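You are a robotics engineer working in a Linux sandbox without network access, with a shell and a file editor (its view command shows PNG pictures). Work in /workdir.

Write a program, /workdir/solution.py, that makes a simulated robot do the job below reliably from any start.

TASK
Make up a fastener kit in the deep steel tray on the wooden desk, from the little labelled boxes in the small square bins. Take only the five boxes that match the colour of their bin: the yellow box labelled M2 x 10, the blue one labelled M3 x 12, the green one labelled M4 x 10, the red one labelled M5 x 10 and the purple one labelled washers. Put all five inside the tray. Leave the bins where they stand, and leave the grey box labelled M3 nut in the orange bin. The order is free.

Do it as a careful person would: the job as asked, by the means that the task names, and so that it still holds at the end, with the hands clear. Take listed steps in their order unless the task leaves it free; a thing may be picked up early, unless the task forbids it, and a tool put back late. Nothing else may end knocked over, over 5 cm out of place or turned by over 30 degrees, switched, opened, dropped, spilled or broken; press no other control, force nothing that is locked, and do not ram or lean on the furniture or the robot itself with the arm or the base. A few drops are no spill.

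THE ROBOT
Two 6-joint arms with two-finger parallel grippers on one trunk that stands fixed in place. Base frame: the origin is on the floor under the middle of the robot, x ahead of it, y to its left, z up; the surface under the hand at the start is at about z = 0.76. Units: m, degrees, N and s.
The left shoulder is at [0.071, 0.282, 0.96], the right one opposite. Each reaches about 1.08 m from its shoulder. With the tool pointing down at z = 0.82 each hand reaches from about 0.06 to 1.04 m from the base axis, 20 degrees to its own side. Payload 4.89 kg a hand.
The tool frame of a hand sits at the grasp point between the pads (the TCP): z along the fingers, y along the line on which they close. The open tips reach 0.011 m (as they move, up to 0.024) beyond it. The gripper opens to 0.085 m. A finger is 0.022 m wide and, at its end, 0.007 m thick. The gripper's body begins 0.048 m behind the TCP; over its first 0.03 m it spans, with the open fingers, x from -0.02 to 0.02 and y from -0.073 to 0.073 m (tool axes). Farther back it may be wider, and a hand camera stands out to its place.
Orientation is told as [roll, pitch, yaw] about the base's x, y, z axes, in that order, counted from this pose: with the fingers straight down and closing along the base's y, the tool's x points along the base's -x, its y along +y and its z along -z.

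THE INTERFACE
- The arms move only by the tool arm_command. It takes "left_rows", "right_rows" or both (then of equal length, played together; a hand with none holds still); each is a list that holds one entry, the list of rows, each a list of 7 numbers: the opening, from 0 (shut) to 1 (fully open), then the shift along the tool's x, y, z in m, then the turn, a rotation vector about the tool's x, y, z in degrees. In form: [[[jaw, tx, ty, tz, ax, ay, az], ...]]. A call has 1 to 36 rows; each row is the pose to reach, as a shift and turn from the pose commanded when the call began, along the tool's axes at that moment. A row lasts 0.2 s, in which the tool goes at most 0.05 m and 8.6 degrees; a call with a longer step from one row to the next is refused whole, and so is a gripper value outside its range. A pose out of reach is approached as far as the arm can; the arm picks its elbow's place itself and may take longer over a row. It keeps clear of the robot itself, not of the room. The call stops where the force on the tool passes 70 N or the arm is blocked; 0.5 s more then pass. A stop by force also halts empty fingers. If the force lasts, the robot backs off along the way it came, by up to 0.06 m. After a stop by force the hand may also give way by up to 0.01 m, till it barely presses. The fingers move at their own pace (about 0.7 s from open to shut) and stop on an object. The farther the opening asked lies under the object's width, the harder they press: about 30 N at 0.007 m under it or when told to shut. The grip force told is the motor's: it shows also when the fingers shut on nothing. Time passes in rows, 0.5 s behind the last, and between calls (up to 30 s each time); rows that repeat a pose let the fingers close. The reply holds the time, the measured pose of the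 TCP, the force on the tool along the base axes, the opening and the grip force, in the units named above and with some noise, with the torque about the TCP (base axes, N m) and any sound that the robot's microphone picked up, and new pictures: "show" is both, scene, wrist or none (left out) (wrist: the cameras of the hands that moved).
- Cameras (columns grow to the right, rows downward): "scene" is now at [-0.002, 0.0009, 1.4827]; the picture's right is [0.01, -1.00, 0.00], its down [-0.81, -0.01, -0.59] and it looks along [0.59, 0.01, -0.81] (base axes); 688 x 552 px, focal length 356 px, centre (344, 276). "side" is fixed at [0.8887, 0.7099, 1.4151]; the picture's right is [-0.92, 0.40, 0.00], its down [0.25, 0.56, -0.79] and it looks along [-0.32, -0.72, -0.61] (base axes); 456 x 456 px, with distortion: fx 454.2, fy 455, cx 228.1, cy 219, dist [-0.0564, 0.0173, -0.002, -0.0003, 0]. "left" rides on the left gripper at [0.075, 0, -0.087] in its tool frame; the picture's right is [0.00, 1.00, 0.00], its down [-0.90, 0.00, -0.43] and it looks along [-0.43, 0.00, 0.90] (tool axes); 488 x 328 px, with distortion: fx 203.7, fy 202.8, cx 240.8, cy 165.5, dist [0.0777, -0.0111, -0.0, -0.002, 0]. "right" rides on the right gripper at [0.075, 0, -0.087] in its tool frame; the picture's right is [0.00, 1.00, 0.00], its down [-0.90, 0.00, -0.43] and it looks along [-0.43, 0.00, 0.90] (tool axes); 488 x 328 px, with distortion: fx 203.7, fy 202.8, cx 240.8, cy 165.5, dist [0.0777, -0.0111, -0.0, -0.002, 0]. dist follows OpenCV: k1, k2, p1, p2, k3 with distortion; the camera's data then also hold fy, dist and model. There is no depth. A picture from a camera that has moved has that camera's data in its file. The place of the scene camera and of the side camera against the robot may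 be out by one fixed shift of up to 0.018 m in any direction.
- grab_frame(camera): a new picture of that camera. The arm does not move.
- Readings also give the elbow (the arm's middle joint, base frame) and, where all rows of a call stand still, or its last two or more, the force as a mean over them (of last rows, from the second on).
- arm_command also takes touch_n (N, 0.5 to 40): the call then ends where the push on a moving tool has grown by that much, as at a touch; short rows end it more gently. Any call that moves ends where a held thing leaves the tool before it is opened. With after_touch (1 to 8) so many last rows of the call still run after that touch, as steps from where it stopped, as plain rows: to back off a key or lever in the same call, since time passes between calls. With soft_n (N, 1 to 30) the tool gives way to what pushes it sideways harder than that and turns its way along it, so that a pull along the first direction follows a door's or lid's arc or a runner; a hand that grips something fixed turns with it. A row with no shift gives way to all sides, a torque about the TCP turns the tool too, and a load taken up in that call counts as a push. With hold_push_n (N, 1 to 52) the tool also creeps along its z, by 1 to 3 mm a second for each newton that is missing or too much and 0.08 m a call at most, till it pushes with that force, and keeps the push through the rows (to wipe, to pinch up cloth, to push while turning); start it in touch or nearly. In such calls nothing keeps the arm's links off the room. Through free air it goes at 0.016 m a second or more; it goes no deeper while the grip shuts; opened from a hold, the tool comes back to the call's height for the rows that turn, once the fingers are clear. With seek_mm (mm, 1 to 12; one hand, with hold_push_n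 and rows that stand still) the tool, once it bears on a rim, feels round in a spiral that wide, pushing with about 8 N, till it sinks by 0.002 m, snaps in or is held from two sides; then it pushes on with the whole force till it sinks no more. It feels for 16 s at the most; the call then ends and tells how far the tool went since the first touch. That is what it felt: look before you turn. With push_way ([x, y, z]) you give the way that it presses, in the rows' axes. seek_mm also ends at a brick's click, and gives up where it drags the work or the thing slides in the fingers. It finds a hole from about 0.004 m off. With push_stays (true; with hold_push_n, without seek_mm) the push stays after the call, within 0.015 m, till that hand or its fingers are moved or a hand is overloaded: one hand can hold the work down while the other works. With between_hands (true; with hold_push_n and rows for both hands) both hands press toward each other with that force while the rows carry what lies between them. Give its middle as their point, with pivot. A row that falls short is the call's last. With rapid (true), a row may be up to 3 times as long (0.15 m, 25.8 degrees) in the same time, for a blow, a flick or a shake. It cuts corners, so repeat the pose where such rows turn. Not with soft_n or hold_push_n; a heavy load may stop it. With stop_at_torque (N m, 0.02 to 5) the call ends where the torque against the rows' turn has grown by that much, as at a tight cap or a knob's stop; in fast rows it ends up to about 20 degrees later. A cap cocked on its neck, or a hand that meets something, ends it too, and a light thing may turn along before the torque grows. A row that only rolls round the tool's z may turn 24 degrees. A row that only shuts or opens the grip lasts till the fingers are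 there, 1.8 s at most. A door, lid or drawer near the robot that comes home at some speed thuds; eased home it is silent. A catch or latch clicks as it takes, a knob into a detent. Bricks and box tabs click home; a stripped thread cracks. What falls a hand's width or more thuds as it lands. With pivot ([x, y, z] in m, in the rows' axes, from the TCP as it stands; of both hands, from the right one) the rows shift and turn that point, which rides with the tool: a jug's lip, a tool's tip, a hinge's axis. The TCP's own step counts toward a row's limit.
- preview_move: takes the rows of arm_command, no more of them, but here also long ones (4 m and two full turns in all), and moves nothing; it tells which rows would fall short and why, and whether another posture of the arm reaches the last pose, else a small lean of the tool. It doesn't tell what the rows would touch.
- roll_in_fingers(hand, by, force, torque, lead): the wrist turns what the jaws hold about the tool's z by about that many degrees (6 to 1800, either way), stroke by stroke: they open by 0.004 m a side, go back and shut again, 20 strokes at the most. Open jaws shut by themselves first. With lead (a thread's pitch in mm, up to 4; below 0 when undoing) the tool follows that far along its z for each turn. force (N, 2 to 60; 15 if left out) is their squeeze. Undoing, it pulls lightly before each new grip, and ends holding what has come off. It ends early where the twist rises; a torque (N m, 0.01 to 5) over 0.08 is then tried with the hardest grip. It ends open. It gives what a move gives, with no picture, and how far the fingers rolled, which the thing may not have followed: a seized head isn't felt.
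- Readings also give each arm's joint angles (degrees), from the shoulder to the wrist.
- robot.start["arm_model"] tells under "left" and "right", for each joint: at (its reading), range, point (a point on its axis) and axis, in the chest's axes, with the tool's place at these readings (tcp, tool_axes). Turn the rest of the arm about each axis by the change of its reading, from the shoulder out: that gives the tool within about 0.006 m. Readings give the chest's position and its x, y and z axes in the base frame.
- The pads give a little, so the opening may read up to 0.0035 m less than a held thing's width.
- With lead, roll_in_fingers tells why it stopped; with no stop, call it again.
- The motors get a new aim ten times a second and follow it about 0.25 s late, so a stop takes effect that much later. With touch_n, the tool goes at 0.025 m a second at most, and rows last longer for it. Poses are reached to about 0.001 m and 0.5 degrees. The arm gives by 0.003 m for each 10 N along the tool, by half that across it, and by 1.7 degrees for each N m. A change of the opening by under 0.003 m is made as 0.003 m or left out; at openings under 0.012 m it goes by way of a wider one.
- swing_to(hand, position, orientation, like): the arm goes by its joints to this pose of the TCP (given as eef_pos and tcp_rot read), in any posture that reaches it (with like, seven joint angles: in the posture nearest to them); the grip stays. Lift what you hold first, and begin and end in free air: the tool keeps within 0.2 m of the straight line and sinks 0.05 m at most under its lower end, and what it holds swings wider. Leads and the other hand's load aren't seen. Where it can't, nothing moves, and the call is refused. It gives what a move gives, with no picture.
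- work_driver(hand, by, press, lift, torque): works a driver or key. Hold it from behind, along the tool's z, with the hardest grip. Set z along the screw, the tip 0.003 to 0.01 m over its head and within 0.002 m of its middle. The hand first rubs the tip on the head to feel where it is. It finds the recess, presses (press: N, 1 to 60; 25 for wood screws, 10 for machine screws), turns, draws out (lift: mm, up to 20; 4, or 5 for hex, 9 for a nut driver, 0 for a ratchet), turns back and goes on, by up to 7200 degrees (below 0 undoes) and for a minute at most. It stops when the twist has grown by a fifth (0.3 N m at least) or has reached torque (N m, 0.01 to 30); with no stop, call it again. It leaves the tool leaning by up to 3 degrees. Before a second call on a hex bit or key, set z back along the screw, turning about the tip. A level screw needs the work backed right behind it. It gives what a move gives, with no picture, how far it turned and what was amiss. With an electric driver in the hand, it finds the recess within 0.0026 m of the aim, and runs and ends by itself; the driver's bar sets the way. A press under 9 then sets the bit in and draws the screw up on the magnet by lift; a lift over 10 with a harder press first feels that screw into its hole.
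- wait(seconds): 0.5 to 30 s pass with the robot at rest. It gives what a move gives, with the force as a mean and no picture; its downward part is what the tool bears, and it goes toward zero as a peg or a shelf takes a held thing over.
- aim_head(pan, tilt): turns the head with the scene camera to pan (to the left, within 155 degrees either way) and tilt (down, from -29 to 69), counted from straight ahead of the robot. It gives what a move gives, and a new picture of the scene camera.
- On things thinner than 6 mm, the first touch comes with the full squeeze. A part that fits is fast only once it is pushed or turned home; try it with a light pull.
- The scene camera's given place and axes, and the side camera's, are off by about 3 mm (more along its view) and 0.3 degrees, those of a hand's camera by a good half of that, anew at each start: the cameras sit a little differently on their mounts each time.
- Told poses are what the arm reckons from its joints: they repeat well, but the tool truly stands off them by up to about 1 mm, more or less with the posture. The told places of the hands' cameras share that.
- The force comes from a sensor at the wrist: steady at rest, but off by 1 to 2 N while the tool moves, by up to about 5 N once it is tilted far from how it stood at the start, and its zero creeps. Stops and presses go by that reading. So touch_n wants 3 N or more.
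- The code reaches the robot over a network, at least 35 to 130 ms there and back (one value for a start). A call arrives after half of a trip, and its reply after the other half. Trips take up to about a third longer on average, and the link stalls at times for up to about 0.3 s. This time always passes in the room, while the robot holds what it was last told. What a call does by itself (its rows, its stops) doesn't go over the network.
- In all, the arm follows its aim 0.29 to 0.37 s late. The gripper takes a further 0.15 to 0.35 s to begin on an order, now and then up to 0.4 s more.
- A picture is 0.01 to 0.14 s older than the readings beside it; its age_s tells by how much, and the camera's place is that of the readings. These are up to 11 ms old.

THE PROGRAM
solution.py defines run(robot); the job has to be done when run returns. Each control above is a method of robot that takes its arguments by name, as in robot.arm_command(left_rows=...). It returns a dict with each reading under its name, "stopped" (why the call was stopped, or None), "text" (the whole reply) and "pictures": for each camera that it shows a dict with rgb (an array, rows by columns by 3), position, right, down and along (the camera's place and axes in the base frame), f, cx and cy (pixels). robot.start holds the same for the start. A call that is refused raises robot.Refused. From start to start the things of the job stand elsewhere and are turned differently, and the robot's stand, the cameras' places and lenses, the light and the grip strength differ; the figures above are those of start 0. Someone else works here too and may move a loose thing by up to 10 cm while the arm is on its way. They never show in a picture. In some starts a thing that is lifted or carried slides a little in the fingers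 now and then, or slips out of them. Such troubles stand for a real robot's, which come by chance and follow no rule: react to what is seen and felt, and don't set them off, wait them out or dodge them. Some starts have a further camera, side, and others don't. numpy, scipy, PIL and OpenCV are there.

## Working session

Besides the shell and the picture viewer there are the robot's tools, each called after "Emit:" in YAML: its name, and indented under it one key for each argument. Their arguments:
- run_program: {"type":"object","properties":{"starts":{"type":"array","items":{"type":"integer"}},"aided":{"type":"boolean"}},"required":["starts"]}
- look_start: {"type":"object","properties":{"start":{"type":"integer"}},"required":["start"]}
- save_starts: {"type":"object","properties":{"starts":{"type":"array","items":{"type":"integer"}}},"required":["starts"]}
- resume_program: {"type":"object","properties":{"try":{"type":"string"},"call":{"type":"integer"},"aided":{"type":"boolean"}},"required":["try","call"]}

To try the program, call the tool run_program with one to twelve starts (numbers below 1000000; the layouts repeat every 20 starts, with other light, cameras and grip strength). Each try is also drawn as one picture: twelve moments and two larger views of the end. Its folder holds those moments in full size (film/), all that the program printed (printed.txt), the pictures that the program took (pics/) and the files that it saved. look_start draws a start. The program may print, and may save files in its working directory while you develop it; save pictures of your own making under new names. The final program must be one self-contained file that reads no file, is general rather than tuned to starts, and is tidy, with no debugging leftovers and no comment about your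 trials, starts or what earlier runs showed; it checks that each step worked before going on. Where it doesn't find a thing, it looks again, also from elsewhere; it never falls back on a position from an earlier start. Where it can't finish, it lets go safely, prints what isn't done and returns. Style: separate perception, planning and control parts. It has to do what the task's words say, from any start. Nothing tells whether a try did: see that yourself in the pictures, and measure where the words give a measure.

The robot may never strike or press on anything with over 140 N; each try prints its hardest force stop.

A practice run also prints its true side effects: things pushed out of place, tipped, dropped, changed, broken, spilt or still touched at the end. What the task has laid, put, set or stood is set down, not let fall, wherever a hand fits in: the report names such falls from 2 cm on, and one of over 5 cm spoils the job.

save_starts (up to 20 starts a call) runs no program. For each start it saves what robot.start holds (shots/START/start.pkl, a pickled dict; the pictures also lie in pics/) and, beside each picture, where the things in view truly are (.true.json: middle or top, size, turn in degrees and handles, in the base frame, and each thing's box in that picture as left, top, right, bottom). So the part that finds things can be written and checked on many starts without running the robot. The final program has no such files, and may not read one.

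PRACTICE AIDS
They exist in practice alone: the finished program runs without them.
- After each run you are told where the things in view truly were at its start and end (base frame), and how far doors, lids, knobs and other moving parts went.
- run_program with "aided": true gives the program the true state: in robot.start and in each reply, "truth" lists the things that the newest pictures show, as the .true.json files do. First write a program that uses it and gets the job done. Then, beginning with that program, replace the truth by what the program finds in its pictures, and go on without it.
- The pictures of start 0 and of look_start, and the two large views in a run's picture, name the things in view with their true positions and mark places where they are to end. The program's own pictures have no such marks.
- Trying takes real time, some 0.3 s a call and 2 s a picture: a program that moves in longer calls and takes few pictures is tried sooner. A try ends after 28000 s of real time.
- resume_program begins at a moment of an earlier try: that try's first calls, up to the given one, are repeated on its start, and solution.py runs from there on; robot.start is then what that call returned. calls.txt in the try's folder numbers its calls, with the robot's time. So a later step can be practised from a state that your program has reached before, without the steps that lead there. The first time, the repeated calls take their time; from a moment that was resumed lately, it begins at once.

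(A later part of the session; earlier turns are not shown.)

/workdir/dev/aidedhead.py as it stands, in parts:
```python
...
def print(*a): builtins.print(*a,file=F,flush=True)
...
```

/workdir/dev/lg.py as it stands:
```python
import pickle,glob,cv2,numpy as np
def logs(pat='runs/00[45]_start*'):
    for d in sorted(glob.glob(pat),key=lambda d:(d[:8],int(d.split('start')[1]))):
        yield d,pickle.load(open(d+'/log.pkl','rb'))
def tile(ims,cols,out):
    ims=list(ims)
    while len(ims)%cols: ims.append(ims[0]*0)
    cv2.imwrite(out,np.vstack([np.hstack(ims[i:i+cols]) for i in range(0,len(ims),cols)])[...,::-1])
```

```bash
cd /workdir && cat > dev/col.py <<'E'
import sys; sys.path.insert(0,'dev')
from lg import *
def proj(p,P):
    d=np.asarray(P,float)-p['position']; z=d@np.array(p['along']); x=d@np.array(p['right'])/z; y=d@np.array(p['down'])/z
    k=p.get('dist',[0]*5); r2=x*x+y*y; g=1+k[0]*r2+k[1]*r2*r2+k[4]*r2**3
    xd=x*g+2*k[2]*x*y+k[3]*(r2+2*x*x); yd=y*g+k[2]*(r2+2*y*y)+2*k[3]*x*y
    return np.stack([p['f']*xd+p['cx'],p.get('fy',p['f'])*yd+p['cy']],-1)
def loc(t,pts,z):
    a=np.radians(t['yaw']); R=np.array([[np.cos(a),-np.sin(a)],[np.sin(a),np.cos(a)]])
    q=np.array(pts)@R.T+t['centre'][:2]; return np.c_[q,np.full(len(q),z)]
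def samp(p,P):
    q=proj(p,P).astype(np.float32); return cv2.remap(p['rgb'],q[None,:,0],q[None,:,1],cv2.INTER_LINEAR)[0]
if __name__=='__main__':
    out={}
    for d,L in logs():
        for tag,r in L:
            if 'world' not in r: continue
            for cam,p in r['pictures'].items():
                if cam not in('left','right'): continue
                for c,t in r['world'].items():
                    if c=='tray' or c==r['held'] or t['tilt']>3: continue
                    kind=None
                    if tag=='look '+c: kind='bin'
                    if tag in('pushed',) and np.linalg.norm(np.array(t['centre'])-r['world']['tray']['centre'])<0.08 and t['centre'][2]<0.778: kind='tray'
                    if not kind: continue
                    ring=[(x,y) for x in(-.015,0,.015) for y in(-.014,.014)]
                    lab=[(x,y) for x in(-.015,-.005,.005,.015) for y in(-.0065,.0065)]
                    for nm,pts in(('ring',ring),('lab',lab)):
                        rgb=np.median(samp(p,loc(t,pts,0.788)),0).astype(np.uint8)
                        h=cv2.cvtColor(rgb[None,None].astype(np.float32)/255,cv2.COLOR_RGB2HSV)[0,0]
                        out.setdefault((c,kind,nm),[]).append(h)
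    np.set_printoptions(precision=2,suppress=True,linewidth=200)
    for k in sorted(out):
        a=np.array(out[k]); h=a[:,0].copy()
        if k[0]=='red': h=(h+180)%360-180
        print(k,len(a),'H',np.percentile(h,[0,5,50,95,100]).round(),'S',np.percentile(a[:,1],[0,5,50,95,100]),'V',np.percentile(a[:,2],[0,5,50,95,100]))
    d,L=next(logs()); print({k:v for k,v in L[0][1]['pictures']['left'].items() if k!='rgb'})
E
python dev/col.py
```

```text
('blue', 'bin', 'lab') 16 H [  0.  45. 207. 249. 300.] S [0.   0.   0.03 0.2  0.27] V [0.83 0.9  1.   1.   1.  ]
('blue', 'bin', 'ring') 16 H [214. 214. 216. 218. 218.] S [0.47 0.47 0.55 0.6  0.6 ] V [0.84 0.88 0.95 0.99 0.99]
('blue', 'tray', 'lab') 36 H [  0.  18. 210. 259. 280.] S [0.   0.   0.05 0.26 0.34] V [0.66 0.72 0.88 1.   1.  ]
('blue', 'tray', 'ring') 36 H [203. 218. 225. 226. 227.] S [0.48 0.57 0.67 0.76 0.76] V [0.5  0.53 0.72 0.97 0.99]
('green', 'bin', 'lab') 16 H [ 44.  56. 124. 174. 180.] S [0.   0.   0.03 0.15 0.18] V [0.85 0.86 0.93 1.   1.  ]
('green', 'bin', 'ring') 16 H [136. 136. 139. 142. 145.] S [0.57 0.59 0.66 0.73 0.73] V [0.63 0.65 0.76 0.99 1.  ]
('green', 'tray', 'lab') 28 H [ 30.  39. 120. 180. 185.] S [0.   0.01 0.05 0.11 0.28] V [0.67 0.69 0.84 1.   1.  ]
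('green', 'tray', 'ring') 28 H [127. 129. 136. 142. 180.] S [0.01 0.39 0.58 0.69 0.71] V [0.4  0.43 0.61 0.76 0.81]
('purple', 'bin', 'lab') 16 H [  0.   0. 253. 339. 348.] S [0.   0.   0.02 0.13 0.15] V [0.83 0.86 0.93 1.   1.  ]
('purple', 'bin', 'ring') 16 H [267. 267. 271. 277. 278.] S [0.51 0.53 0.6  0.63 0.64] V [0.66 0.69 0.78 0.97 1.  ]
('red', 'bin', 'lab') 16 H [-60. -17.   9.  31.  44.] S [0.   0.   0.04 0.25 0.39] V [0.81 0.83 0.94 1.   1.  ]
('red', 'bin', 'ring') 16 H [-1. -1.  0.  1.  1.] S [0.73 0.74 0.8  0.82 0.82] V [0.71 0.75 0.85 0.99 1.  ]
('red', 'tray', 'lab') 14 H [-131.  -85.    2.   81.  156.] S [0.   0.01 0.05 0.2  0.24] V [0.77 0.8  0.89 1.   1.  ]
('red', 'tray', 'ring') 14 H [-136.  -49.   -0.   49.  137.] S [0.51 0.52 0.72 0.82 0.82] V [0.56 0.58 0.73 0.99 1.  ]
('yellow', 'bin', 'lab') 16 H [30. 41. 57. 68. 72.] S [0.   0.01 0.08 0.29 0.36] V [0.94 0.94 1.   1.   1.  ]
('yellow', 'bin', 'ring') 16 H [53. 54. 55. 59. 60.] S [0.36 0.37 0.58 0.67 0.67] V [0.93 0.95 0.99 1.   1.  ]
('yellow', 'tray', 'lab') 52 H [ 19.  29.  44. 102. 150.] S [0.01 0.02 0.09 0.28 0.31] V [0.66 0.72 0.87 0.99 1.  ]
('yellow', 'tray', 'ring') 52 H [43. 44. 48. 52. 59.] S [0.41 0.47 0.62 0.73 0.82] V [0.63 0.66 0.78 0.97 0.99]
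{'position': array([0.5 , 0.36, 1.14]), 'right': array([-0.,  1., -0.]), 'down': array([0.9 , 0.  , 0.43]), 'along': array([ 0.43,  0.  , -0.9 ]), 'f': 203.7, 'cx': 240.8, 'cy': 165.5, 'fy': 202.8, 'dist': array([ 0.08, -0.01, -0.  , -0.  ,  0.  ]), 'model': 'radial', 'age_s': 0.038}
```

```bash
cd /workdir && cat > dev/v1.py <<'E'
import sys; sys.path.insert(0,'dev')
from lg import *
ims=[]
for d,L in logs('runs/007_start1'):
    for tag,r in L:
        if tag in('survey','dlook','dnear','look','set','dup') and len(ims)<12:
            for cam,p in r['pictures'].items():
                im=p['rgb'].copy(); cv2.putText(im,tag,(3,14),0,0.5,(0,255,255),1); ims.append(im)
    ims=ims[:2]+[ims[2],ims[3],ims[8],ims[9],ims[10],ims[11]]
    ims.append([r for t,r in L if t=='drag'][-2]['pictures']['left']['rgb'])
tile(ims,3,'pics/m.png')
E
python dev/v1.py
```

```text
(no output)
```

View /workdir/pics/m.png

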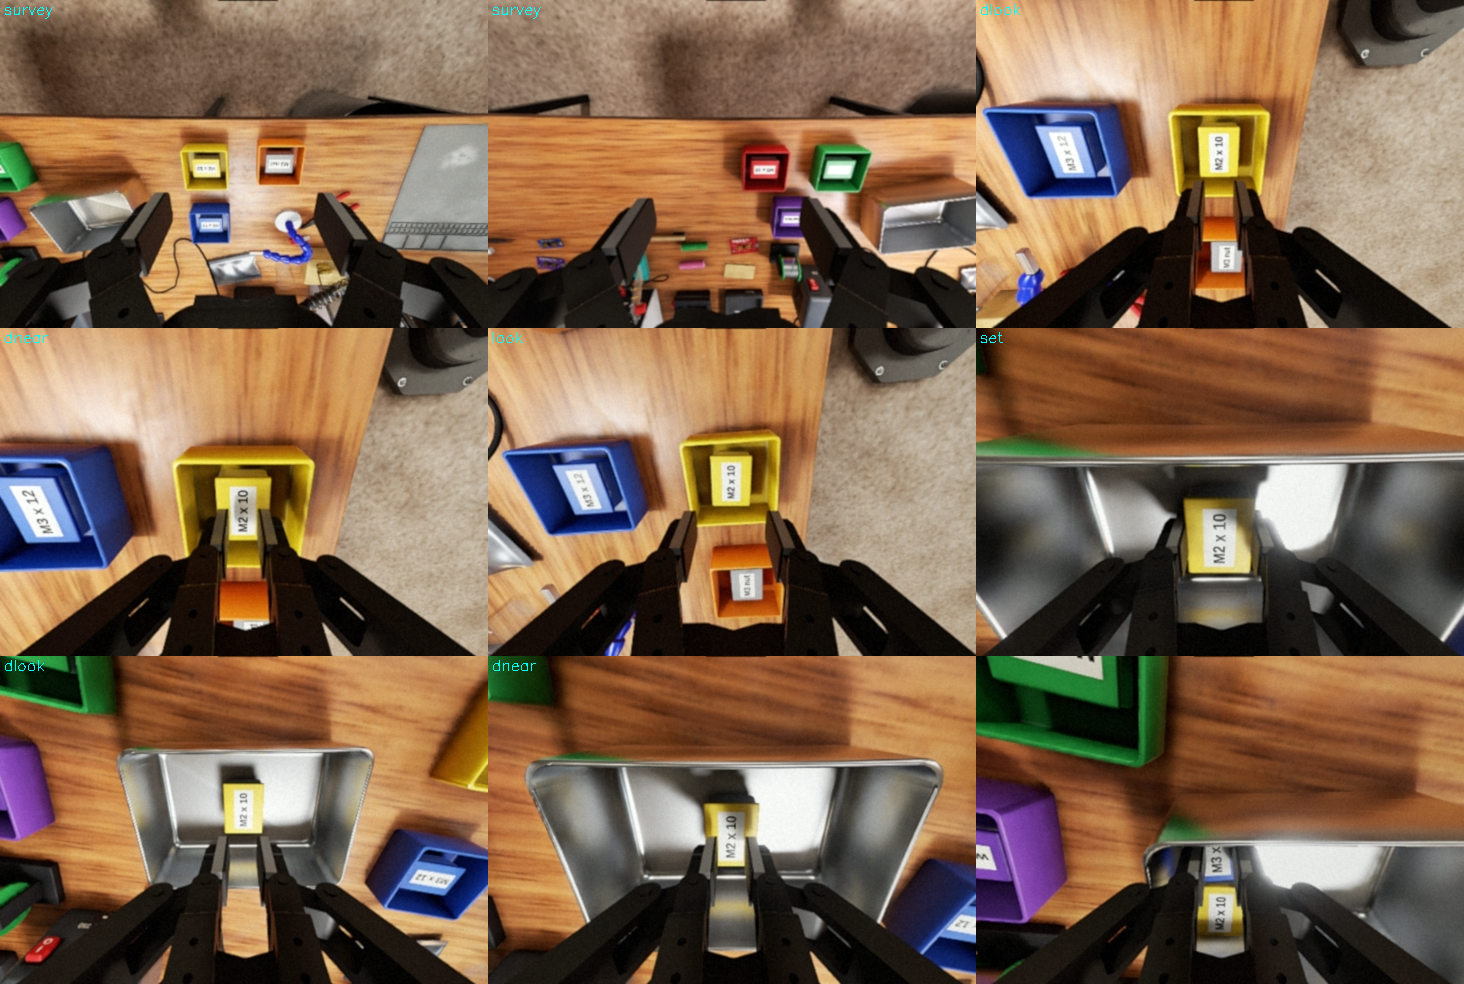

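```bash
cd /workdir && cat > dev/v2.py <<'E'
import sys; sys.path.insert(0,'dev')
from lg import *; from col import *
def rect(p,t,z,hx,hy,res):
    xs=np.arange(-hx,hx,res)+res/2; ys=np.arange(-hy,hy,res)+res/2; X,Y=np.meshgrid(xs,ys)
    P=loc(t,np.c_[X.ravel(),Y.ravel()],z); q=proj(p,P).astype(np.float32).reshape(*X.shape,2)
    return cv2.remap(p['rgb'],q[...,0],q[...,1],cv2.INTER_CUBIC)
A=[];B=[]
for d,L in logs():
    for tag,r in L:
        if tag.startswith('look') and d[-1] in '179' and len(A)<10:
            c=tag.split()[1]; p=list(r['pictures'].values())[0]
            im=rect(p,r['world'][c],0.788,0.048,0.048,0.00025).copy()
            for hx,hy in((.02,.009),(.026,.019)):
                for sx in(-1,1):
                    for sy in(-1,1): cv2.drawMarker(im,(int(192+sx*hx*4000),int(192+sy*hy*4000)),(0,0,0),cv2.MARKER_CROSS,9)
            A.append(im)
        if tag=='pushed' and r['pictures'].get('right') and len(B)<6 and (not B or last!=d) and d[-1] in '1379':
            last=d; p=r['pictures']['right']; im=rect(p,r['world']['tray'],0.83,0.10667,0.075,1/3000).copy()
            cv2.rectangle(im,(320-255,225-180),(320+255,225+180),(0,255,0),1); B.append(im[:,:640])
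a=np.vstack([np.hstack(A[:5]),np.hstack(A[5:10])]); b=np.vstack([np.hstack(B[:3]),np.hstack(B[3:6])])
cv2.imwrite('pics/m.png',np.vstack([a,b])[...,::-1])
E
python dev/v2.py
```

```text
(no output)
```

View /workdir/pics/m.png

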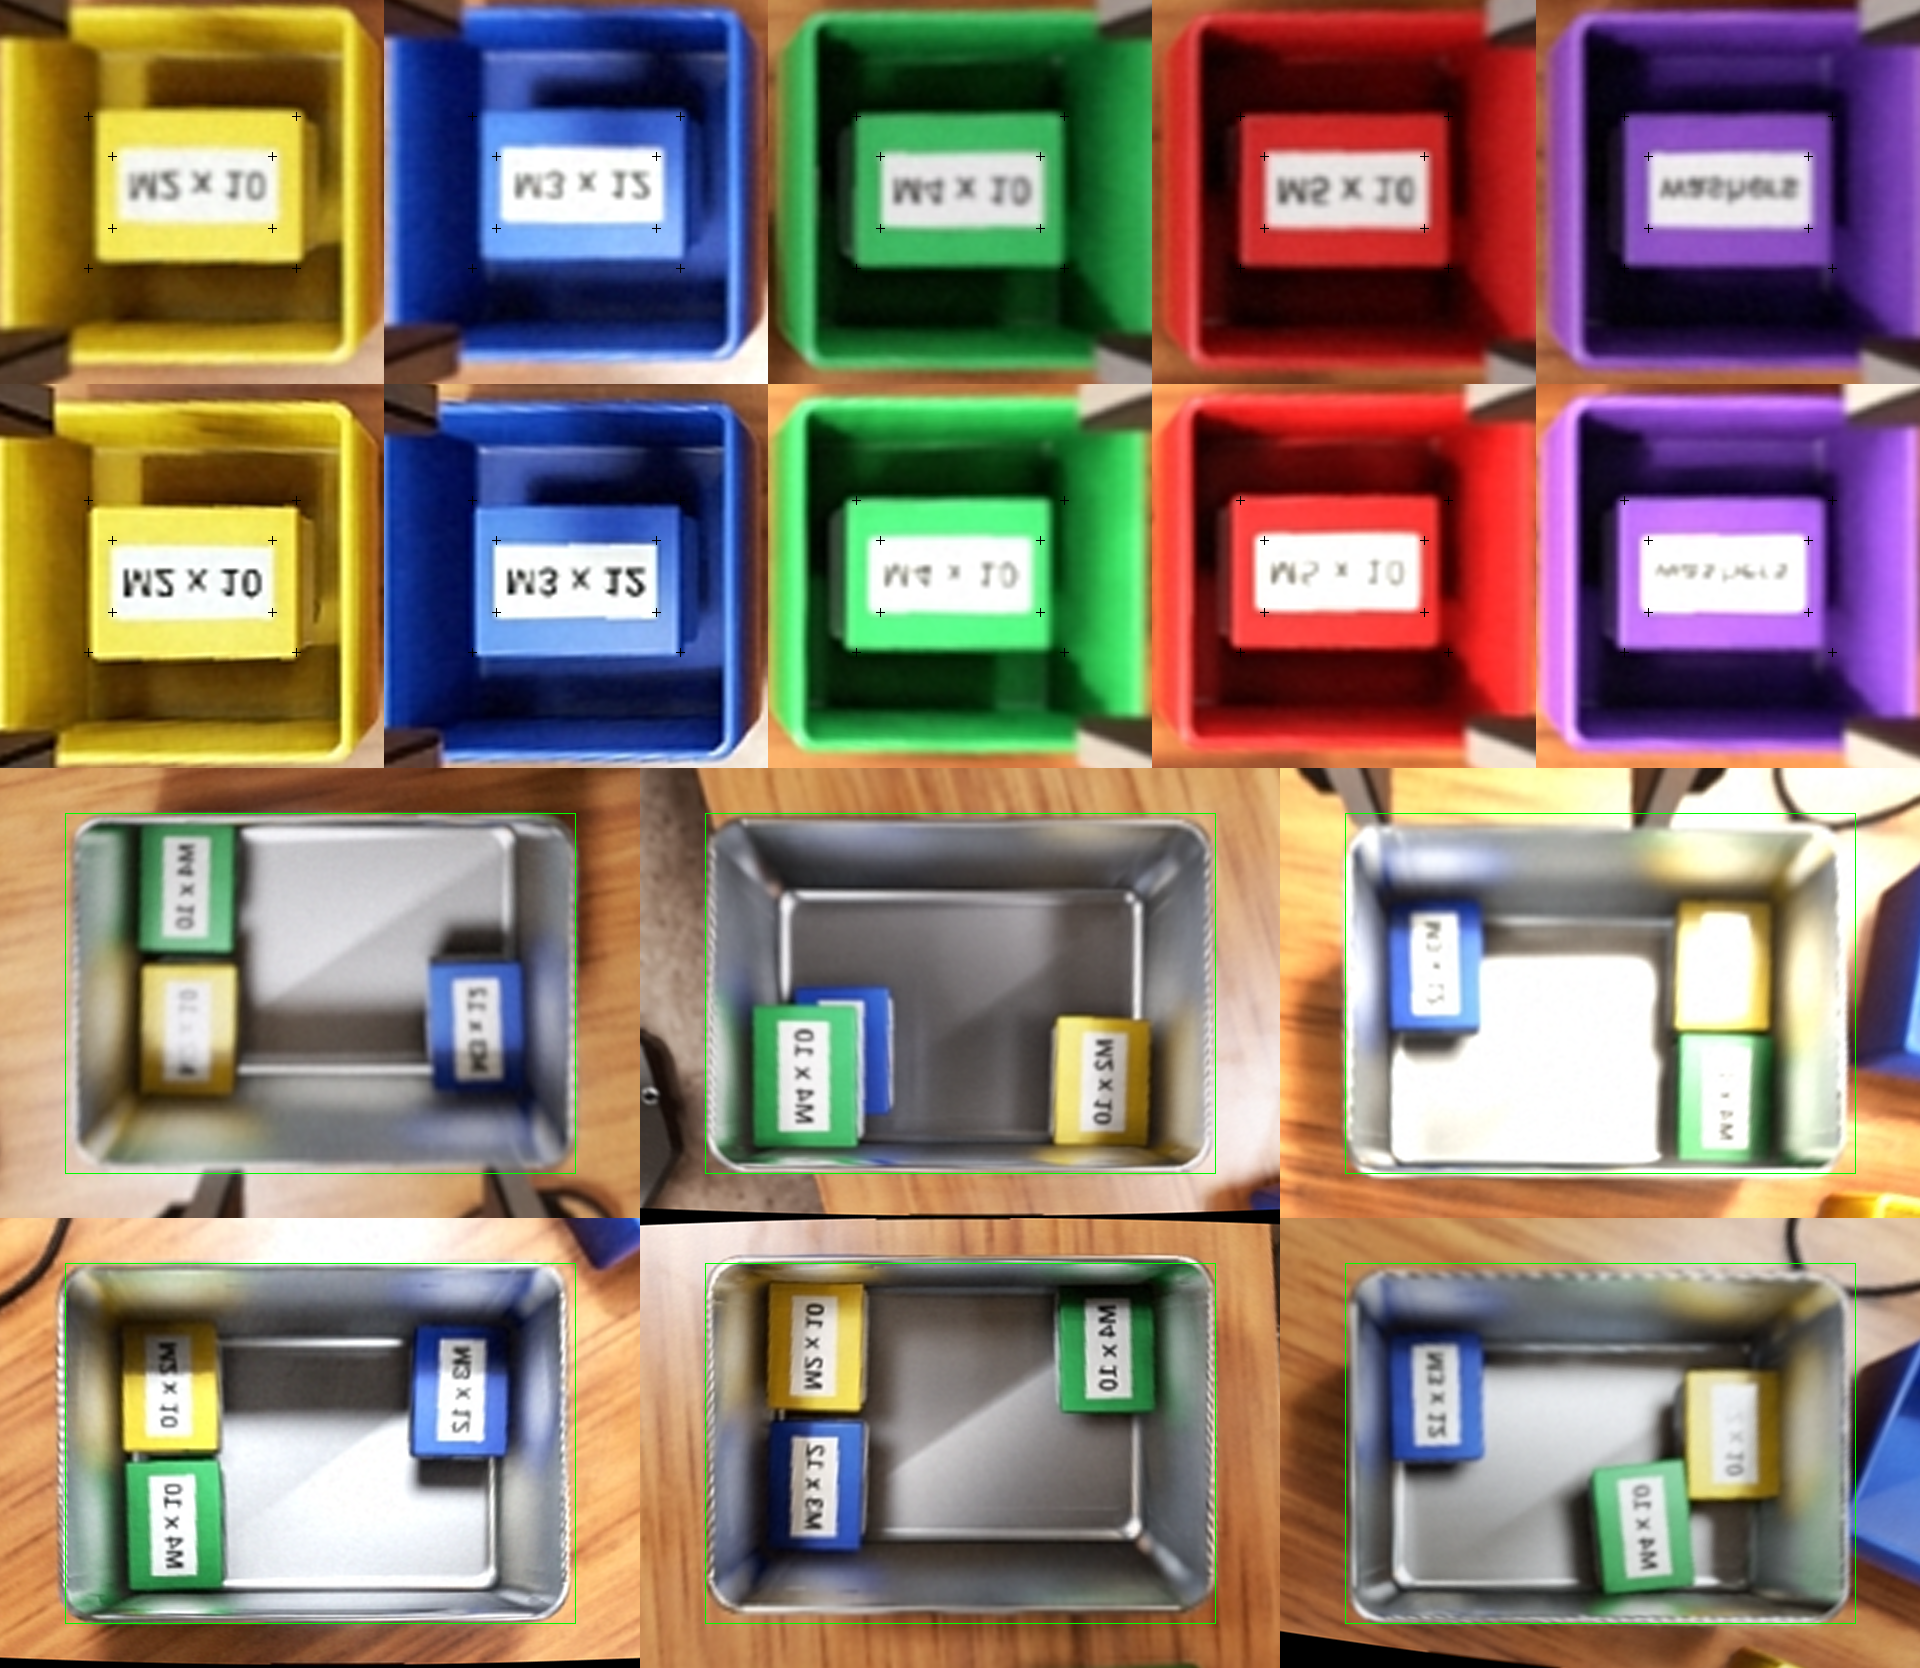

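```bash
mkdir -p /workdir/src && cd /workdir && cat > src/a_head.py <<'E'
"""Make up a fastener kit: move five coloured boxes from their bins into the steel tray.

The tray is too deep for the open hand to reach into its corners. So each box is set down in
the middle and then slid into a corner by its lid, which leaves the middle free for the next.

Lengths are in metres and angles in degrees, in the base frame unless said otherwise.
"""
import itertools
from dataclasses import dataclass

import cv2
import numpy as np
from scipy.spatial.transform import Rotation

# The things of the job.
LID_HUES = {"yellow": 52, "blue": 220, "green": 137, "red": 359, "purple": 271}
HUE_SPREADS = {"yellow": 11, "blue": 18, "green": 30, "red": 9, "purple": 18}
DESK_Z = 0.76
FLOOR_Z = DESK_Z + 0.004  # inside a bin or the tray
BOX_SIZE = np.array([0.052, 0.038, 0.024])
LID_THICKNESS = 0.003
LABEL_HALF = np.array([0.020, 0.009])
BIN_HALF = 0.042
BIN_INNER_HALF = 0.038
BIN_RIM_Z = DESK_Z + 0.04
TRAY_HALF = np.array([0.0835, 0.0585])
TRAY_INNER_HALF = np.array([0.0825, 0.0575])
TRAY_RIM_Z = DESK_Z + 0.07

# The hand, measured from the TCP along the tool's axes.
FULL_OPENING = 0.085
TIP_LENGTH = 0.0235
FINGER_HALF_WIDTH = 0.011
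FINGER_THICKNESS = 0.0125
KNUCKLE_THICKNESS = 0.032
KNUCKLE_HALF_WIDTH = 0.0175


# ---------------------------------------------------------------------------------------------
# Geometry
# ---------------------------------------------------------------------------------------------

def wrap(angle, period=360.0):
    return (angle + period / 2) % period - period / 2


def turn_2d(yaw):
    c, s = np.cos(np.radians(yaw)), np.sin(np.radians(yaw))
    return np.array([[c, -s], [s, c]])


def tool_axes(yaw, roll=0.0, pitch=0.0):
    """The tool's x, y and z as columns, for an orientation as the robot tells it."""
    turn = Rotation.from_euler("xyz", [roll, pitch, yaw], degrees=True)
    return turn.as_matrix() @ np.diag([-1.0, 1.0, -1.0])


def grid(*axes):
    """Every combination of the values on the axes, one to a row."""
    return np.stack(np.meshgrid(*axes, indexing="ij"), -1).reshape(-1, len(axes))


def span(half, step):
    count = int(round(half / step))
    return np.arange(-count, count + 1) * step


def corners(half):
    return grid(*[(-h, h) for h in half])


def place(poses, points):
    """Points of a model at each pose (x, y, z, yaw, pitch, roll): poses by points by 3."""
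    poses = np.atleast_2d(poses)
    turns = Rotation.from_euler("ZYX", poses[:, 3:], degrees=True).as_matrix()
    return np.asarray(points) @ turns.transpose(0, 2, 1) + poses[:, None, :3]


def at_height(points, z):
    points = np.asarray(points, float)
    return np.concatenate([points, np.full(points.shape[:-1] + (1,), z)], -1)


@dataclass
class Thing:
    """A block as it was seen: its middle, its yaw, and its size along its own level axes."""
    centre: np.ndarray
    yaw: float
    size: np.ndarray
    score: float = 0.0
    tilt: float = 0.0
    lid_up: bool = True

    @property
    def xy(self):
        return self.centre[:2]

    @property
    def top(self):
        return self.centre[2] + self.size[2] / 2

    @property
    def foot(self):
        return self.centre[2] - self.size[2] / 2

    def to_local(self, xy):
        return (np.asarray(xy) - self.xy) @ turn_2d(self.yaw)

    def to_base(self, uv):
        return self.xy + np.asarray(uv) @ turn_2d(self.yaw).T

    def covers(self, xy, margin=0.0):
        return np.all(np.abs(self.to_local(xy)) <= self.size[:2] / 2 + margin, axis=-1)

    def distance_to(self, other):
        return float(np.linalg.norm(self.xy - other.xy))

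E
cat > src/b_perc.py <<'E'

# ---------------------------------------------------------------------------------------------
# Perception
# ---------------------------------------------------------------------------------------------

class View:
    """A picture with its camera model. Layers of it are NaN wherever the room is hidden."""

    def __init__(self, picture, camera_shift=0.0):
        self.rgb = np.asarray(picture["rgb"], np.float32) / 255
        self.origin = np.asarray(picture["position"], float) + camera_shift
        self.axes = np.array([picture["right"], picture["down"], picture["along"]], float)
        self.focal = np.array([picture["f"], picture.get("fy", picture["f"])])
        self.middle = np.array([picture["cx"], picture["cy"]])
        self.dist = np.asarray(picture.get("dist", np.zeros(5)), float)
        self.hidden = np.zeros(self.rgb.shape[:2], bool)

    def project(self, points):
        x, y, depth = np.moveaxis((points - self.origin) @ self.axes.T, -1, 0)
        depth = np.maximum(depth, 1e-3)
        x, y = x / depth, y / depth
        k1, k2, p1, p2, k3 = self.dist
        r2 = np.minimum(x * x + y * y, 3.0)
        gain = 1 + r2 * (k1 + r2 * (k2 + r2 * k3))
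        skew = np.clip(2 * (p1 * y + p2 * x), -0.1, 0.1)
        bent = np.stack([x * (gain + skew) + p2 * r2, y * (gain + skew) + p1 * r2], -1)
        return bent * self.focal + self.middle - PIXEL_MIDDLE

    def silhouette(self, points):
        hull = cv2.convexHull(np.clip(self.project(points), -5000, 5000).astype(np.int32))
        mask = np.zeros(self.hidden.shape, np.uint8)
        return cv2.fillConvexPoly(mask, hull, 1).astype(bool)

    def hide(self, points):
        self.hidden |= self.silhouette(points)

    def sample(self, layer, points):
        """A layer's values where these points (rows by columns by 3) show."""
        pixels = self.project(points).astype(np.float32)
        return cv2.remap(layer, pixels, None, cv2.INTER_LINEAR, borderValue=(np.nan,) * 4)

    def _layer(self, values):
        values = values.astype(np.float32)
        values[self.hidden] = np.nan
        return values

    def colours(self):
        return self._layer(self.rgb)

    def tint(self, colour):
        """The saturation of what has this lid's hue."""
        hue, saturation, value = cv2.split(cv2.cvtColor(self.rgb, cv2.COLOR_RGB2HSV))
        off = np.abs(wrap(hue - LID_HUES[colour])) - HUE_SPREADS[colour]
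        return self._layer(saturation * np.clip(1 - off / 6, 0, 1) * np.clip(value / 0.2, 0, 1))

    def paleness(self):
        return self._layer(self.rgb.min(-1))

    def warmth(self):
        """High on wood, near zero on steel."""
        excess = (self.rgb[..., 0] - self.rgb[..., 2]) / (self.rgb.max(-1) + 0.05)
        return self._layer(np.clip(excess, 0, 0.35))


PIXEL_MIDDLE = 0.0


def hand_shapes(opening):
    """Convex parts that together enclose the gripper, as points in the tool frame."""
    inner = opening / 2 - 0.001
    tip = np.interp(opening, [0.04, 0.06, FULL_OPENING], [0.025, 0.021, 0.013])
    finger = grid((-0.0125, 0.0125), (inner, inner + 0.014), (-0.03, tip))
    links = [(inner, -0.015), (inner + 0.034, -0.022), (0.075, -0.055), (0.075, -0.08),
             (0.0, -0.08), (0.0, -0.045)]
    linkage = np.array([(x, y, z) for x in (-0.018, 0.018) for y, z in links])
    return [part * (1, side, 1) for part in (finger, linkage) for side in (1, -1)]


def seen_mean(values, least=0.5):
    """The mean over the last axis of what is in sight; NaN where too little of it is."""
    seen = np.isfinite(values)
    count = seen.sum(-1)
    mean = np.where(seen, values, 0).sum(-1) / np.maximum(count, 1)
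    return np.where(count >= least * values.shape[-1], mean, np.nan)


def best_pose(score, poses):
    chunks = np.array_split(poses, 1 + len(poses) // 8000)
    scores = np.nan_to_num(np.concatenate([score(chunk) for chunk in chunks]), nan=-1.0)
    return poses[np.argmax(scores)], float(scores.max())


def climb(score, pose, steps, halvings=3):
    """Pattern search for the best pose nearby, in those coordinates that have a step."""
    moves = grid(*[(0.0, -step, step) if step else (0.0,) for step in steps])
    value = -1.0
    for _ in range(40):
        better, value = best_pose(score, pose + moves)
        if np.array_equal(better, pose):
            if halvings == 0:
                break
            moves, halvings = moves / 2, halvings - 1
        pose = better
    return pose, value


def outline(half, grown, count, corner=0.002):
    """Points along the four sides of a level rectangle, moved outward by so much."""
    along = np.linspace(-1, 1, count)
    x, y = half
    sides = [np.c_[np.full(count, s * (x + grown)), along * (y - corner)] for s in (1, -1)]
    sides += [np.c_[along * (x - corner), np.full(count, s * (y + grown))] for s in (1, -1)]
    return at_height(np.vstack(sides), 0.0)


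def step_across(view, layer, poses, half, band, count, corner=0.002):
    """By how much a layer is higher just inside a rectangle than just outside, point by point."""
    inside, outside = (view.sample(layer, place(poses, outline(half, grown, count, corner)))
                       for grown in (-band, band))
    return inside - outside


def edge_strength(steps, scale):
    return np.nan_to_num(np.tanh(steps / scale)).mean(-1)


class LidModel:
    """Scores poses of a lid's top face: a pale label in a frame of the lid's colour."""

    FRAME = outline((BOX_SIZE[:2] / 2 + LABEL_HALF) / 2, 0.0, 5, corner=0.006)
    LABEL = at_height(grid(span(0.016, 0.008), (-0.005, 0.0, 0.005)), 0.0)

    def __init__(self, view, colour):
        self.view = view
        self.tint = view.tint(colour)
        self.paleness = view.paleness()
        self.colours = view.colours()

    def likeness(self, poses):
        frame, label = place(poses, self.FRAME), place(poses, self.LABEL)
        sides = seen_mean(self.view.sample(self.tint, frame).reshape(len(frame), 4, -1))
        sides = np.sort(sides, -1)
        framed = sides[:, :3] @ (0.4, 0.4, 0.2) - seen_mean(self.view.sample(self.tint, label))
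        paler = (seen_mean(self.view.sample(self.paleness, label))
                 - seen_mean(self.view.sample(self.paleness, frame)))
        return np.minimum(framed, 2 * paler)

    def sharpness(self, poses, band=0.0012):
        label = step_across(self.view, self.paleness, poses, LABEL_HALF, band, 8)
        rim = step_across(self.view, self.colours, poses, BOX_SIZE[:2] / 2, band, 8)
        return (0.6 * edge_strength(label, 0.4)
                + 0.4 * edge_strength(np.linalg.norm(rim, axis=-1), 0.4))

    def seeds(self, near, radius, z, step=0.002, count=4):
        """The likeliest places of a label: gaps in the lid's colour."""
        axis = span(radius + 0.03, step)
        plane = at_height(near + grid(axis, axis), z).reshape(len(axis), len(axis), 3)
        tint = self.view.sample(self.tint, plane)
        disc = cv2.getStructuringElement(cv2.MORPH_ELLIPSE, (15, 15))
        gaps = cv2.morphologyEx(np.nan_to_num(tint), cv2.MORPH_BLACKHAT, disc) * np.isfinite(tint)
        gaps = cv2.GaussianBlur(gaps * np.nan_to_num(self.view.sample(self.paleness, plane)),
                                (0, 0), 3)
        peaks = np.argwhere((gaps == cv2.dilate(gaps, disc)) & (gaps > 0.01))
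        return [plane[i, j] for i, j in sorted(peaks, key=lambda p: -gaps[p[0], p[1]])[:count]]


def find_box(view, colour, near, radius, lid_z=FLOOR_Z + BOX_SIZE[2]):
    """The box of this colour standing lid up within the radius of a place, or None."""
    lid = LidModel(view, colour)
    around = grid(span(0.012, 0.003), span(0.012, 0.003), [0], span(90, 15)[1:], [0], [0])
    matches = [best_pose(lid.likeness, around + np.r_[seed, 0, 0, 0])
               for seed in lid.seeds(near, radius, lid_z)]
    if not matches:
        return None
    pose, _ = max(matches, key=lambda match: match[1])
    pose, likeness = climb(lid.likeness, pose, (0.002, 0.002, 0, 6, 0, 0), halvings=1)
    if likeness < 0.12 or np.linalg.norm(pose[:2] - near) > radius:
        return None
    pose, _ = climb(lambda p: lid.sharpness(p, 0.0025), pose, (0.002, 0.002, 0, 4, 0, 0), 1)
    pose, sharp = climb(lid.sharpness, pose, (0.001, 0.001, 0, 2, 0, 0))
    box = Thing(pose[:3] - (0, 0, BOX_SIZE[2] / 2), wrap(pose[3], 180), BOX_SIZE, likeness)
    box.sharp = sharp
    return box


def find_tray(view, near, radius):
    """The tray within the radius of a place, by its grey rim against the wood, or None."""
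    warmth, colours = view.warmth(), view.colours()

    def likeness(poses, band=0.007):
        steps = -step_across(view, warmth, poses, TRAY_HALF, band, 6, corner=0.016)
        sides = np.sort(np.nan_to_num(seen_mean(steps.reshape(len(poses), 4, -1), 0.3)), -1)
        return sides @ (0.2, 0.4, 0.2, 0.2) / 0.35

    def sharpness(poses, band=0.0015):
        cooler = -step_across(view, warmth, poses, TRAY_HALF, band, 24, corner=0.013)
        change = step_across(view, colours, poses, TRAY_HALF, band, 24, corner=0.013)
        return (0.7 * edge_strength(cooler, 0.2)
                + 0.3 * edge_strength(np.linalg.norm(change, axis=-1), 0.3))

    axis = span(radius, 0.01)
    places = near + grid(axis, axis)
    grey = seen_mean(view.sample(warmth, at_height(places[:, None] + corners((0.03, 0.03)),
                                                   TRAY_RIM_Z)), 0.25) < 0.25
    if not grey.any():
        return None
    poses = np.array([(x, y, TRAY_RIM_Z, yaw, 0, 0)
                      for x, y in places[grey] for yaw in range(-90, 90, 9)], float)
    pose, _ = best_pose(likeness, poses)
    pose, _ = climb(lambda p: likeness(p, 0.004), pose, (0.004, 0.004, 0, 3, 0, 0), 1)
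    pose, _ = climb(lambda p: sharpness(p, 0.003), pose, (0.002, 0.002, 0, 2, 0, 0), 1)
    pose, sharp = climb(sharpness, pose, (0.001, 0.001, 0, 1, 0, 0))
    score = float(likeness(pose[None])[0])
    height = TRAY_RIM_Z - DESK_Z
    tray = Thing(pose[:3] - (0, 0, height / 2), wrap(pose[3], 180), np.r_[2 * TRAY_HALF, height],
                 score)
    tray.sharp = sharp
    return tray

E
cat > dev/core.py <<'E'
import glob
exec(''.join(open(f).read() for f in sorted(glob.glob('/workdir/src/[a-c]_*.py'))))
def mkview(r,cam,held=False,shift=0.0):
    v=View(r['pictures'][cam],shift)
    if cam in('left','right'):
        ro=r[cam+'_tcp_rot']; R=tool_axes(ro[2],ro[0],ro[1]); p=np.array(r[cam+'_eef_pos'])
        for s in hand_shapes(r[cam+'_width']): v.hide(p+s@R.T)
        if held: v.hide(p+(grid((-.027,.027),(-.02,.02),(0.003,0.036)))@R.T)
    return v
E
cat > dev/v3.py <<'E'
import sys; sys.path.insert(0,'dev')
from lg import *; from core import *
ims=[]
for d,L in logs('runs/007_start1'):
    for tag,r in L:
        if tag in('survey','dlook','look','set'):
            for cam in r['pictures']:
                v=mkview(r,cam,r['held']); im=r['pictures'][cam]['rgb'].copy()
                cs,_=cv2.findContours(v.hidden.astype(np.uint8),cv2.RETR_LIST,cv2.CHAIN_APPROX_NONE); cv2.drawContours(im,cs,-1,(0,255,255),1); ims.append(im)
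d,L=next(logs('runs/005_start9'))
for tag,r in L:
    if tag in('trayview','after'):
        cam=list(r['pictures'])[0]; v=mkview(r,cam,r['held']); im=r['pictures'][cam]['rgb'].copy()
        cs,_=cv2.findContours(v.hidden.astype(np.uint8),cv2.RETR_LIST,cv2.CHAIN_APPROX_NONE); cv2.drawContours(im,cs,-1,(0,255,255),1); ims.append(im)
tile([ims[0],ims[2],ims[4],ims[5],ims[-4],ims[-3]],3,'pics/m.png')
E
python dev/v3.py
cat > dev/e1.py <<'E'
import sys,time; sys.path.insert(0,'dev')
from lg import *; from core import *
np.set_printoptions(precision=1,suppress=True,linewidth=200)
t0=time.time()
for d,L in logs():
    E={}
    for tag,r in L:
        if tag[:4] in('look','near'):
            c=tag.split()[1]; cam=list(r['pictures'])[0]; t=r['world'][c]
            if np.linalg.norm(np.array(t['centre'][:2])-r[cam+'_eef_pos'][:2])>0.01 or t['tilt']>3: continue
            b=find_box(mkview(r,cam),c,np.array(t['centre'][:2]),0.11)
            if b is None: print('MISS',d,tag); continue
            R=tool_axes(r[cam+'_tcp_rot'][2]); e=R.T@(b.centre-t['centre'])
            E.setdefault((cam,tag[:4]),[]).append([e[0]*1e3,e[1]*1e3,wrap(b.yaw-t['yaw'],180),b.score*10,b.sharp*10])
    print(d[5:],' | '.join(f"{k[0][0]}{k[1][0]} {np.mean(v,0)[:2]} sd{np.std(v,0)[:2].max():.1f} y{np.abs(v)[:,2].max():.1f} {np.min(v,0)[3:]}" for k,v in sorted(E.items())))
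print(time.time()-t0)
E
python dev/e1.py
```

```text
004_start1 ll [1.6 1.7] sd0.1 y0.2 [5.4 8.3] | ln [1.7 1.6] sd0.2 y0.0 [6.8 8.2] | rl [-0.4 -0.5] sd0.0 y0.0 [5.9 8.3] | rn [-0.2 -0.3] sd0.2 y0.5 [6.2 8.4]
004_start2 ll [ 0.7 -2.4] sd0.3 y0.2 [4.5 7.4] | ln [ 0.7 -2.6] sd0.2 y0.2 [6.3 8.5] | rl [ 1.2 -2.3] sd0.3 y0.5 [5.5 8.6] | rn [ 1.1 -1.9] sd0.1 y0.2 [5.9 8.7]
004_start3 ll [-0.8 -3.1] sd0.3 y0.2 [4.8 7.8] | ln [-0.8 -2.9] sd0.1 y0.2 [6.7 8.6] | rl [ 1.  -0.2] sd0.2 y0.2 [6.  8.8] | rn [ 1.3 -0. ] sd0.1 y0.2 [6.3 8.5]
004_start4 ll [-0.1  2.6] sd0.1 y0.5 [5.3 8. ] | ln [-0.8  2.8] sd0.3 y0.2 [6.7 8.3] | rl [-1.4  0.2] sd0.2 y0.5 [5.9 8.7] | rn [-0.5  0.4] sd0.1 y0.5 [6.2 8.5]
004_start5 ll [ 0.3 -3.4] sd0.4 y0.5 [5.1 7.8] | ln [-0.5 -2.9] sd0.4 y0.2 [6.6 8. ] | rl [-0.9 -1.8] sd0.7 y0.2 [5.8 7.8] | rn [-0.4 -1.5] sd0.2 y0.2 [6.2 8.1]
004_start6 ll [ 0.9 -0.2] sd0.3 y0.2 [4.1 7.3] | ln [ 0.3 -0.3] sd0.1 y0.0 [6.2 7.9] | rl [-1.3 -0.7] sd0.2 y0.5 [5.4 8.7] | rn [-1.8 -0.3] sd0.1 y0.8 [5.8 8.9]
005_start7 ll [ 0.1 -1.5] sd0.1 y0.2 [5.5 8.7] | ln [-0.2 -1.3] sd0.1 y0.2 [6.9 8.5] | rl [ 1.9 -0.6] sd0.5 y0.2 [5.3 8.3] | rn [ 2.5 -0. ] sd0.1 y0.2 [5.9 8.7]
005_start8 ll [-0.4  1.1] sd0.3 y0.0 [5.2 8.5] | ln [-0.6  0.9] sd0.1 y0.2 [6.7 8.4] | rl [-0.1 -1.5] sd0.2 y0.2 [6.2 8.3] | rn [ 0.3 -1.5] sd0.1 y0.2 [6.6 8.1]
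005_start9 ll [ 2.9 -1.5] sd0.3 y0.2 [5.3 8.4] | ln [ 2.2 -1.3] sd0.3 y0.0 [6.8 8.4] | rl [-0.7 -0.9] sd0.3 y0.2 [6.2 8.9] | rn [-1.1 -0.8] sd0.3 y0.5 [6.5 8.2]
005_start10 ll [ 0.9 -2.6] sd0.1 y0.2 [3.7 6.9] | ln [-0.1 -2.5] sd0.1 y0.2 [6.  8.3] | rl [-1.1 -3.2] sd0.3 y0.2 [5.4 8.4] | rn [-1.1 -3. ] sd0.2 y0.8 [5.9 8.1]
005_start11 ll [-0.1 -0.7] sd0.6 y0.2 [5.7 8.1] | ln [ 0.5 -0.1] sd0.1 y0.2 [6.9 8.1] | rl [2.4 0. ] sd0.6 y0.2 [6.1 8.6] | rn [2.8 0.2] sd0.2 y0.2 [6.5 8.3]
005_start12 ll [-0.4 -0.8] sd0.1 y0.2 [3.6 6.8] | ln [-0.9 -0.4] sd0.1 y0.2 [5.8 8.3] | rl [ 0.4 -0.3] sd0.2 y0.2 [5.4 8.7] | rn [ 1.2 -0.5] sd0.2 y0.5 [5.8 8.7]
005_start13 ll [-2.9 -2.4] sd0.1 y0.2 [5.4 8.1] | ln [-3.4 -2.3] sd0.1 y0.2 [6.9 8.2] | rl [ 0.7 -0.5] sd0.5 y0.5 [6.1 8. ] | rn [ 1.6 -0.7] sd0.2 y0.5 [6.4 8.2]
005_start14 ll [ 1.4 -0.8] sd0.3 y0.2 [5.5 8.4] | ln [ 1.2 -0.5] sd0.1 y0.0 [6.8 8.7] | rl [1.7 0.5] sd0.2 y0.2 [6.3 8.9] | rn [1.3 0.6] sd0.2 y0.5 [6.5 8.7]
005_start15 ll [-0.4 -1.7] sd0.1 y0.5 [5.5 8.3] | ln [-0.8 -1.8] sd0.1 y0.5 [6.8 8.5] | rl [ 1.4 -1.9] sd0.2 y0.0 [5.9 8.6] | rn [ 1.6 -1.9] sd0.1 y0.2 [6.2 8.4]
005_start16 ll [ 0.9 -2.2] sd0.4 y0.0 [5.1 8.1] | ln [ 0.9 -1.7] sd0.3 y0.0 [6.7 8.5] | rl [ 1.  -2.9] sd0.5 y0.2 [5.8 9. ] | rn [ 1.7 -2.9] sd0.2 y0.5 [6.1 8.6]
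7.372028112411499
```

View /workdir/pics/m.png

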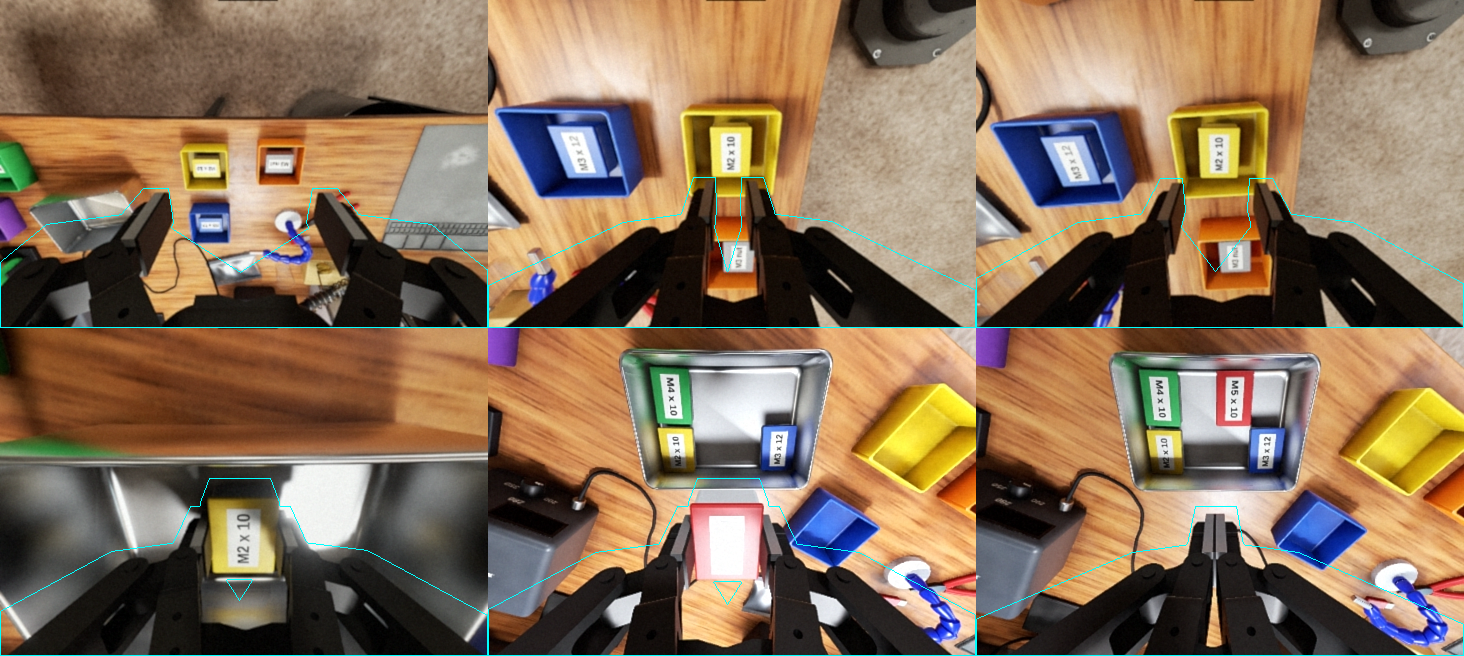

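```bash
cd /workdir && sed -i 's/ - PIXEL_MIDDLE//; /^PIXEL_MIDDLE = 0.0$/,+2d' src/b_perc.py && cat > dev/e2.py <<'E'
import sys,time,pickle; sys.path.insert(0,'dev')
from lg import *; from core import *
np.set_printoptions(precision=1,suppress=True,linewidth=200)
t0=time.time()
rng=np.random.default_rng(0)
ALL={}
for d,L in logs():
    B={}
    for tag,r in L:
        if tag[:4]=='look':
            c=tag.split()[1]; cam=list(r['pictures'])[0]; t=r['world'][c]
            if np.linalg.norm(np.array(t['centre'][:2])-r[cam+'_eef_pos'][:2])>0.01 or t['tilt']>3: continue
            b=find_box(mkview(r,cam),c,np.array(t['centre'][:2]),0.11)
            B.setdefault(cam,[]).append(tool_axes(r[cam+'_tcp_rot'][2]).T@(b.centre-t['centre']))
    B={k:np.mean(v,0) for k,v in B.items()}
    pickle.dump(B,open(d+'/bias.pkl','wb'))
    E={}
    for tag,r in L:
        if tag in('trayview','pushed','hover'):
            cam=list(r['pictures'])[0]; R=tool_axes(r[cam+'_tcp_rot'][2]); t=r['world']['tray']
            if np.linalg.norm(np.array(t['centre'][:2])-r[cam+'_eef_pos'][:2])>0.12: continue
            v=mkview(r,cam,r['held'],-R@B[cam])
            T=find_tray(v,np.array(t['centre'][:2])+rng.uniform(-.02,.02,2),0.11 if tag!='hover' else 0.03)
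            e=R.T@(T.centre-t['centre'])
            row=[e[0]*1e3,e[1]*1e3,wrap(T.yaw-t['yaw'],180),T.score*10,T.sharp*10]
            E.setdefault(tag=='hover',[]).append(row)
    print(d[5:],' | '.join(f"{k} mean{np.mean(v,0)[:2]} max{np.abs(v).max(0)[:3]} {np.min(v,0)[3:]}" for k,v in sorted(E.items())))
print(time.time()-t0)
E
python dev/e2.py
```

```text
004_start1 False mean[-1.9  2.6] max[24.3 24.1 89.8] [4.8 4.2] | True mean[ 1.4 -0.1] max[2.1 1.1 1.2] [5.4 4.5]
004_start2 False mean[0.7 0.1] max[2.2 1.3 0.8] [3.6 4.4] | True mean[1.  5.5] max[ 2.3 25.2 88.2] [3.  2.6]
004_start3 False mean[ 0.8 -0.3] max[ 5.6  5.  51.8] [4.  1.7] | True mean[-4.1 -4.6] max[24.2 23.4 89.4] [4.5 3.7]
004_start4 False mean[0.7 0.3] max[1.3 2.6 0.9] [3.5 3.4] | True mean[1.  0.8] max[2.5 2.5 1. ] [3.5 3.4]
004_start5 False mean[  9.7 -15.3] max[ 72.2 140.7  73.1] [3.8 1.5] | True mean[ 0.7 -2. ] max[ 6.7 11.  67.6] [1.5 0.9]
004_start6 False mean[0.5 0.5] max[1.1 0.8 0.8] [4.8 3.8] | True mean[0.9 1. ] max[2.6 2.2 0.8] [4.6 3.9]
005_start7 False mean[-2.3  0.4] max[23.6  1.5 89.1] [3.3 3.9] | True mean[1.  2.8] max[ 2.1 12.  27.8] [3.1 1.6]
005_start8 False mean[ 0.4 -0.9] max[1.5 2.5 0.6] [5.7 5.7] | True mean[-4.  -5.8] max[24.1 26.7 89.4] [5.1 4.1]
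005_start9 False mean[ 1.4 -0.9] max[2.5 1.7 1.5] [6.7 5.5] | True mean[ 2.3 -1.7] max[2.7 3.  0.8] [6.7 3.9]
005_start10 False mean[1.1 1.4] max[2.7 1.8 1.4] [5.9 5.1] | True mean[1.7 1.7] max[2.  3.3 0.4] [6.3 4.3]
005_start11 False mean[ 0.4 -0.2] max[2.  0.9 0.5] [6.1 6.4] | True mean[ 1.3 -0.1] max[2.6 0.7 0.6] [4.6 4.5]
005_start12 False mean[ 0.9 -1. ] max[3.4 1.8 0.6] [6.  5.4] | True mean[ 2.4 -1.2] max[3.2 2.7 1.4] [6.7 4.2]
005_start13 False mean[ 4.8 -8. ] max[24.6 53.8 88.8] [4.6 1.7] | True mean[2.4 1. ] max[3.  1.5 0.4] [4.6 4.3]
005_start14 False mean[-0.8 -0.6] max[2.9 1.2 0.5] [5.4 5.5] | True mean[-4.8 -4.5] max[27.7 24.5 89.4] [4.8 4.1]
005_start15 False mean[0.9 1.3] max[ 2.   6.8 63.1] [4.3 1.6] | True mean[-3.3 -5.2] max[22.9 26.1 88. ] [4.7 3.1]
005_start16 False mean[-0.   0.1] max[ 0.8  1.2 64.4] [4.4 1.6] | True mean[1.4 0.3] max[2.4 1.8 0.6] [3.2 3.8]
17.12625527381897
```

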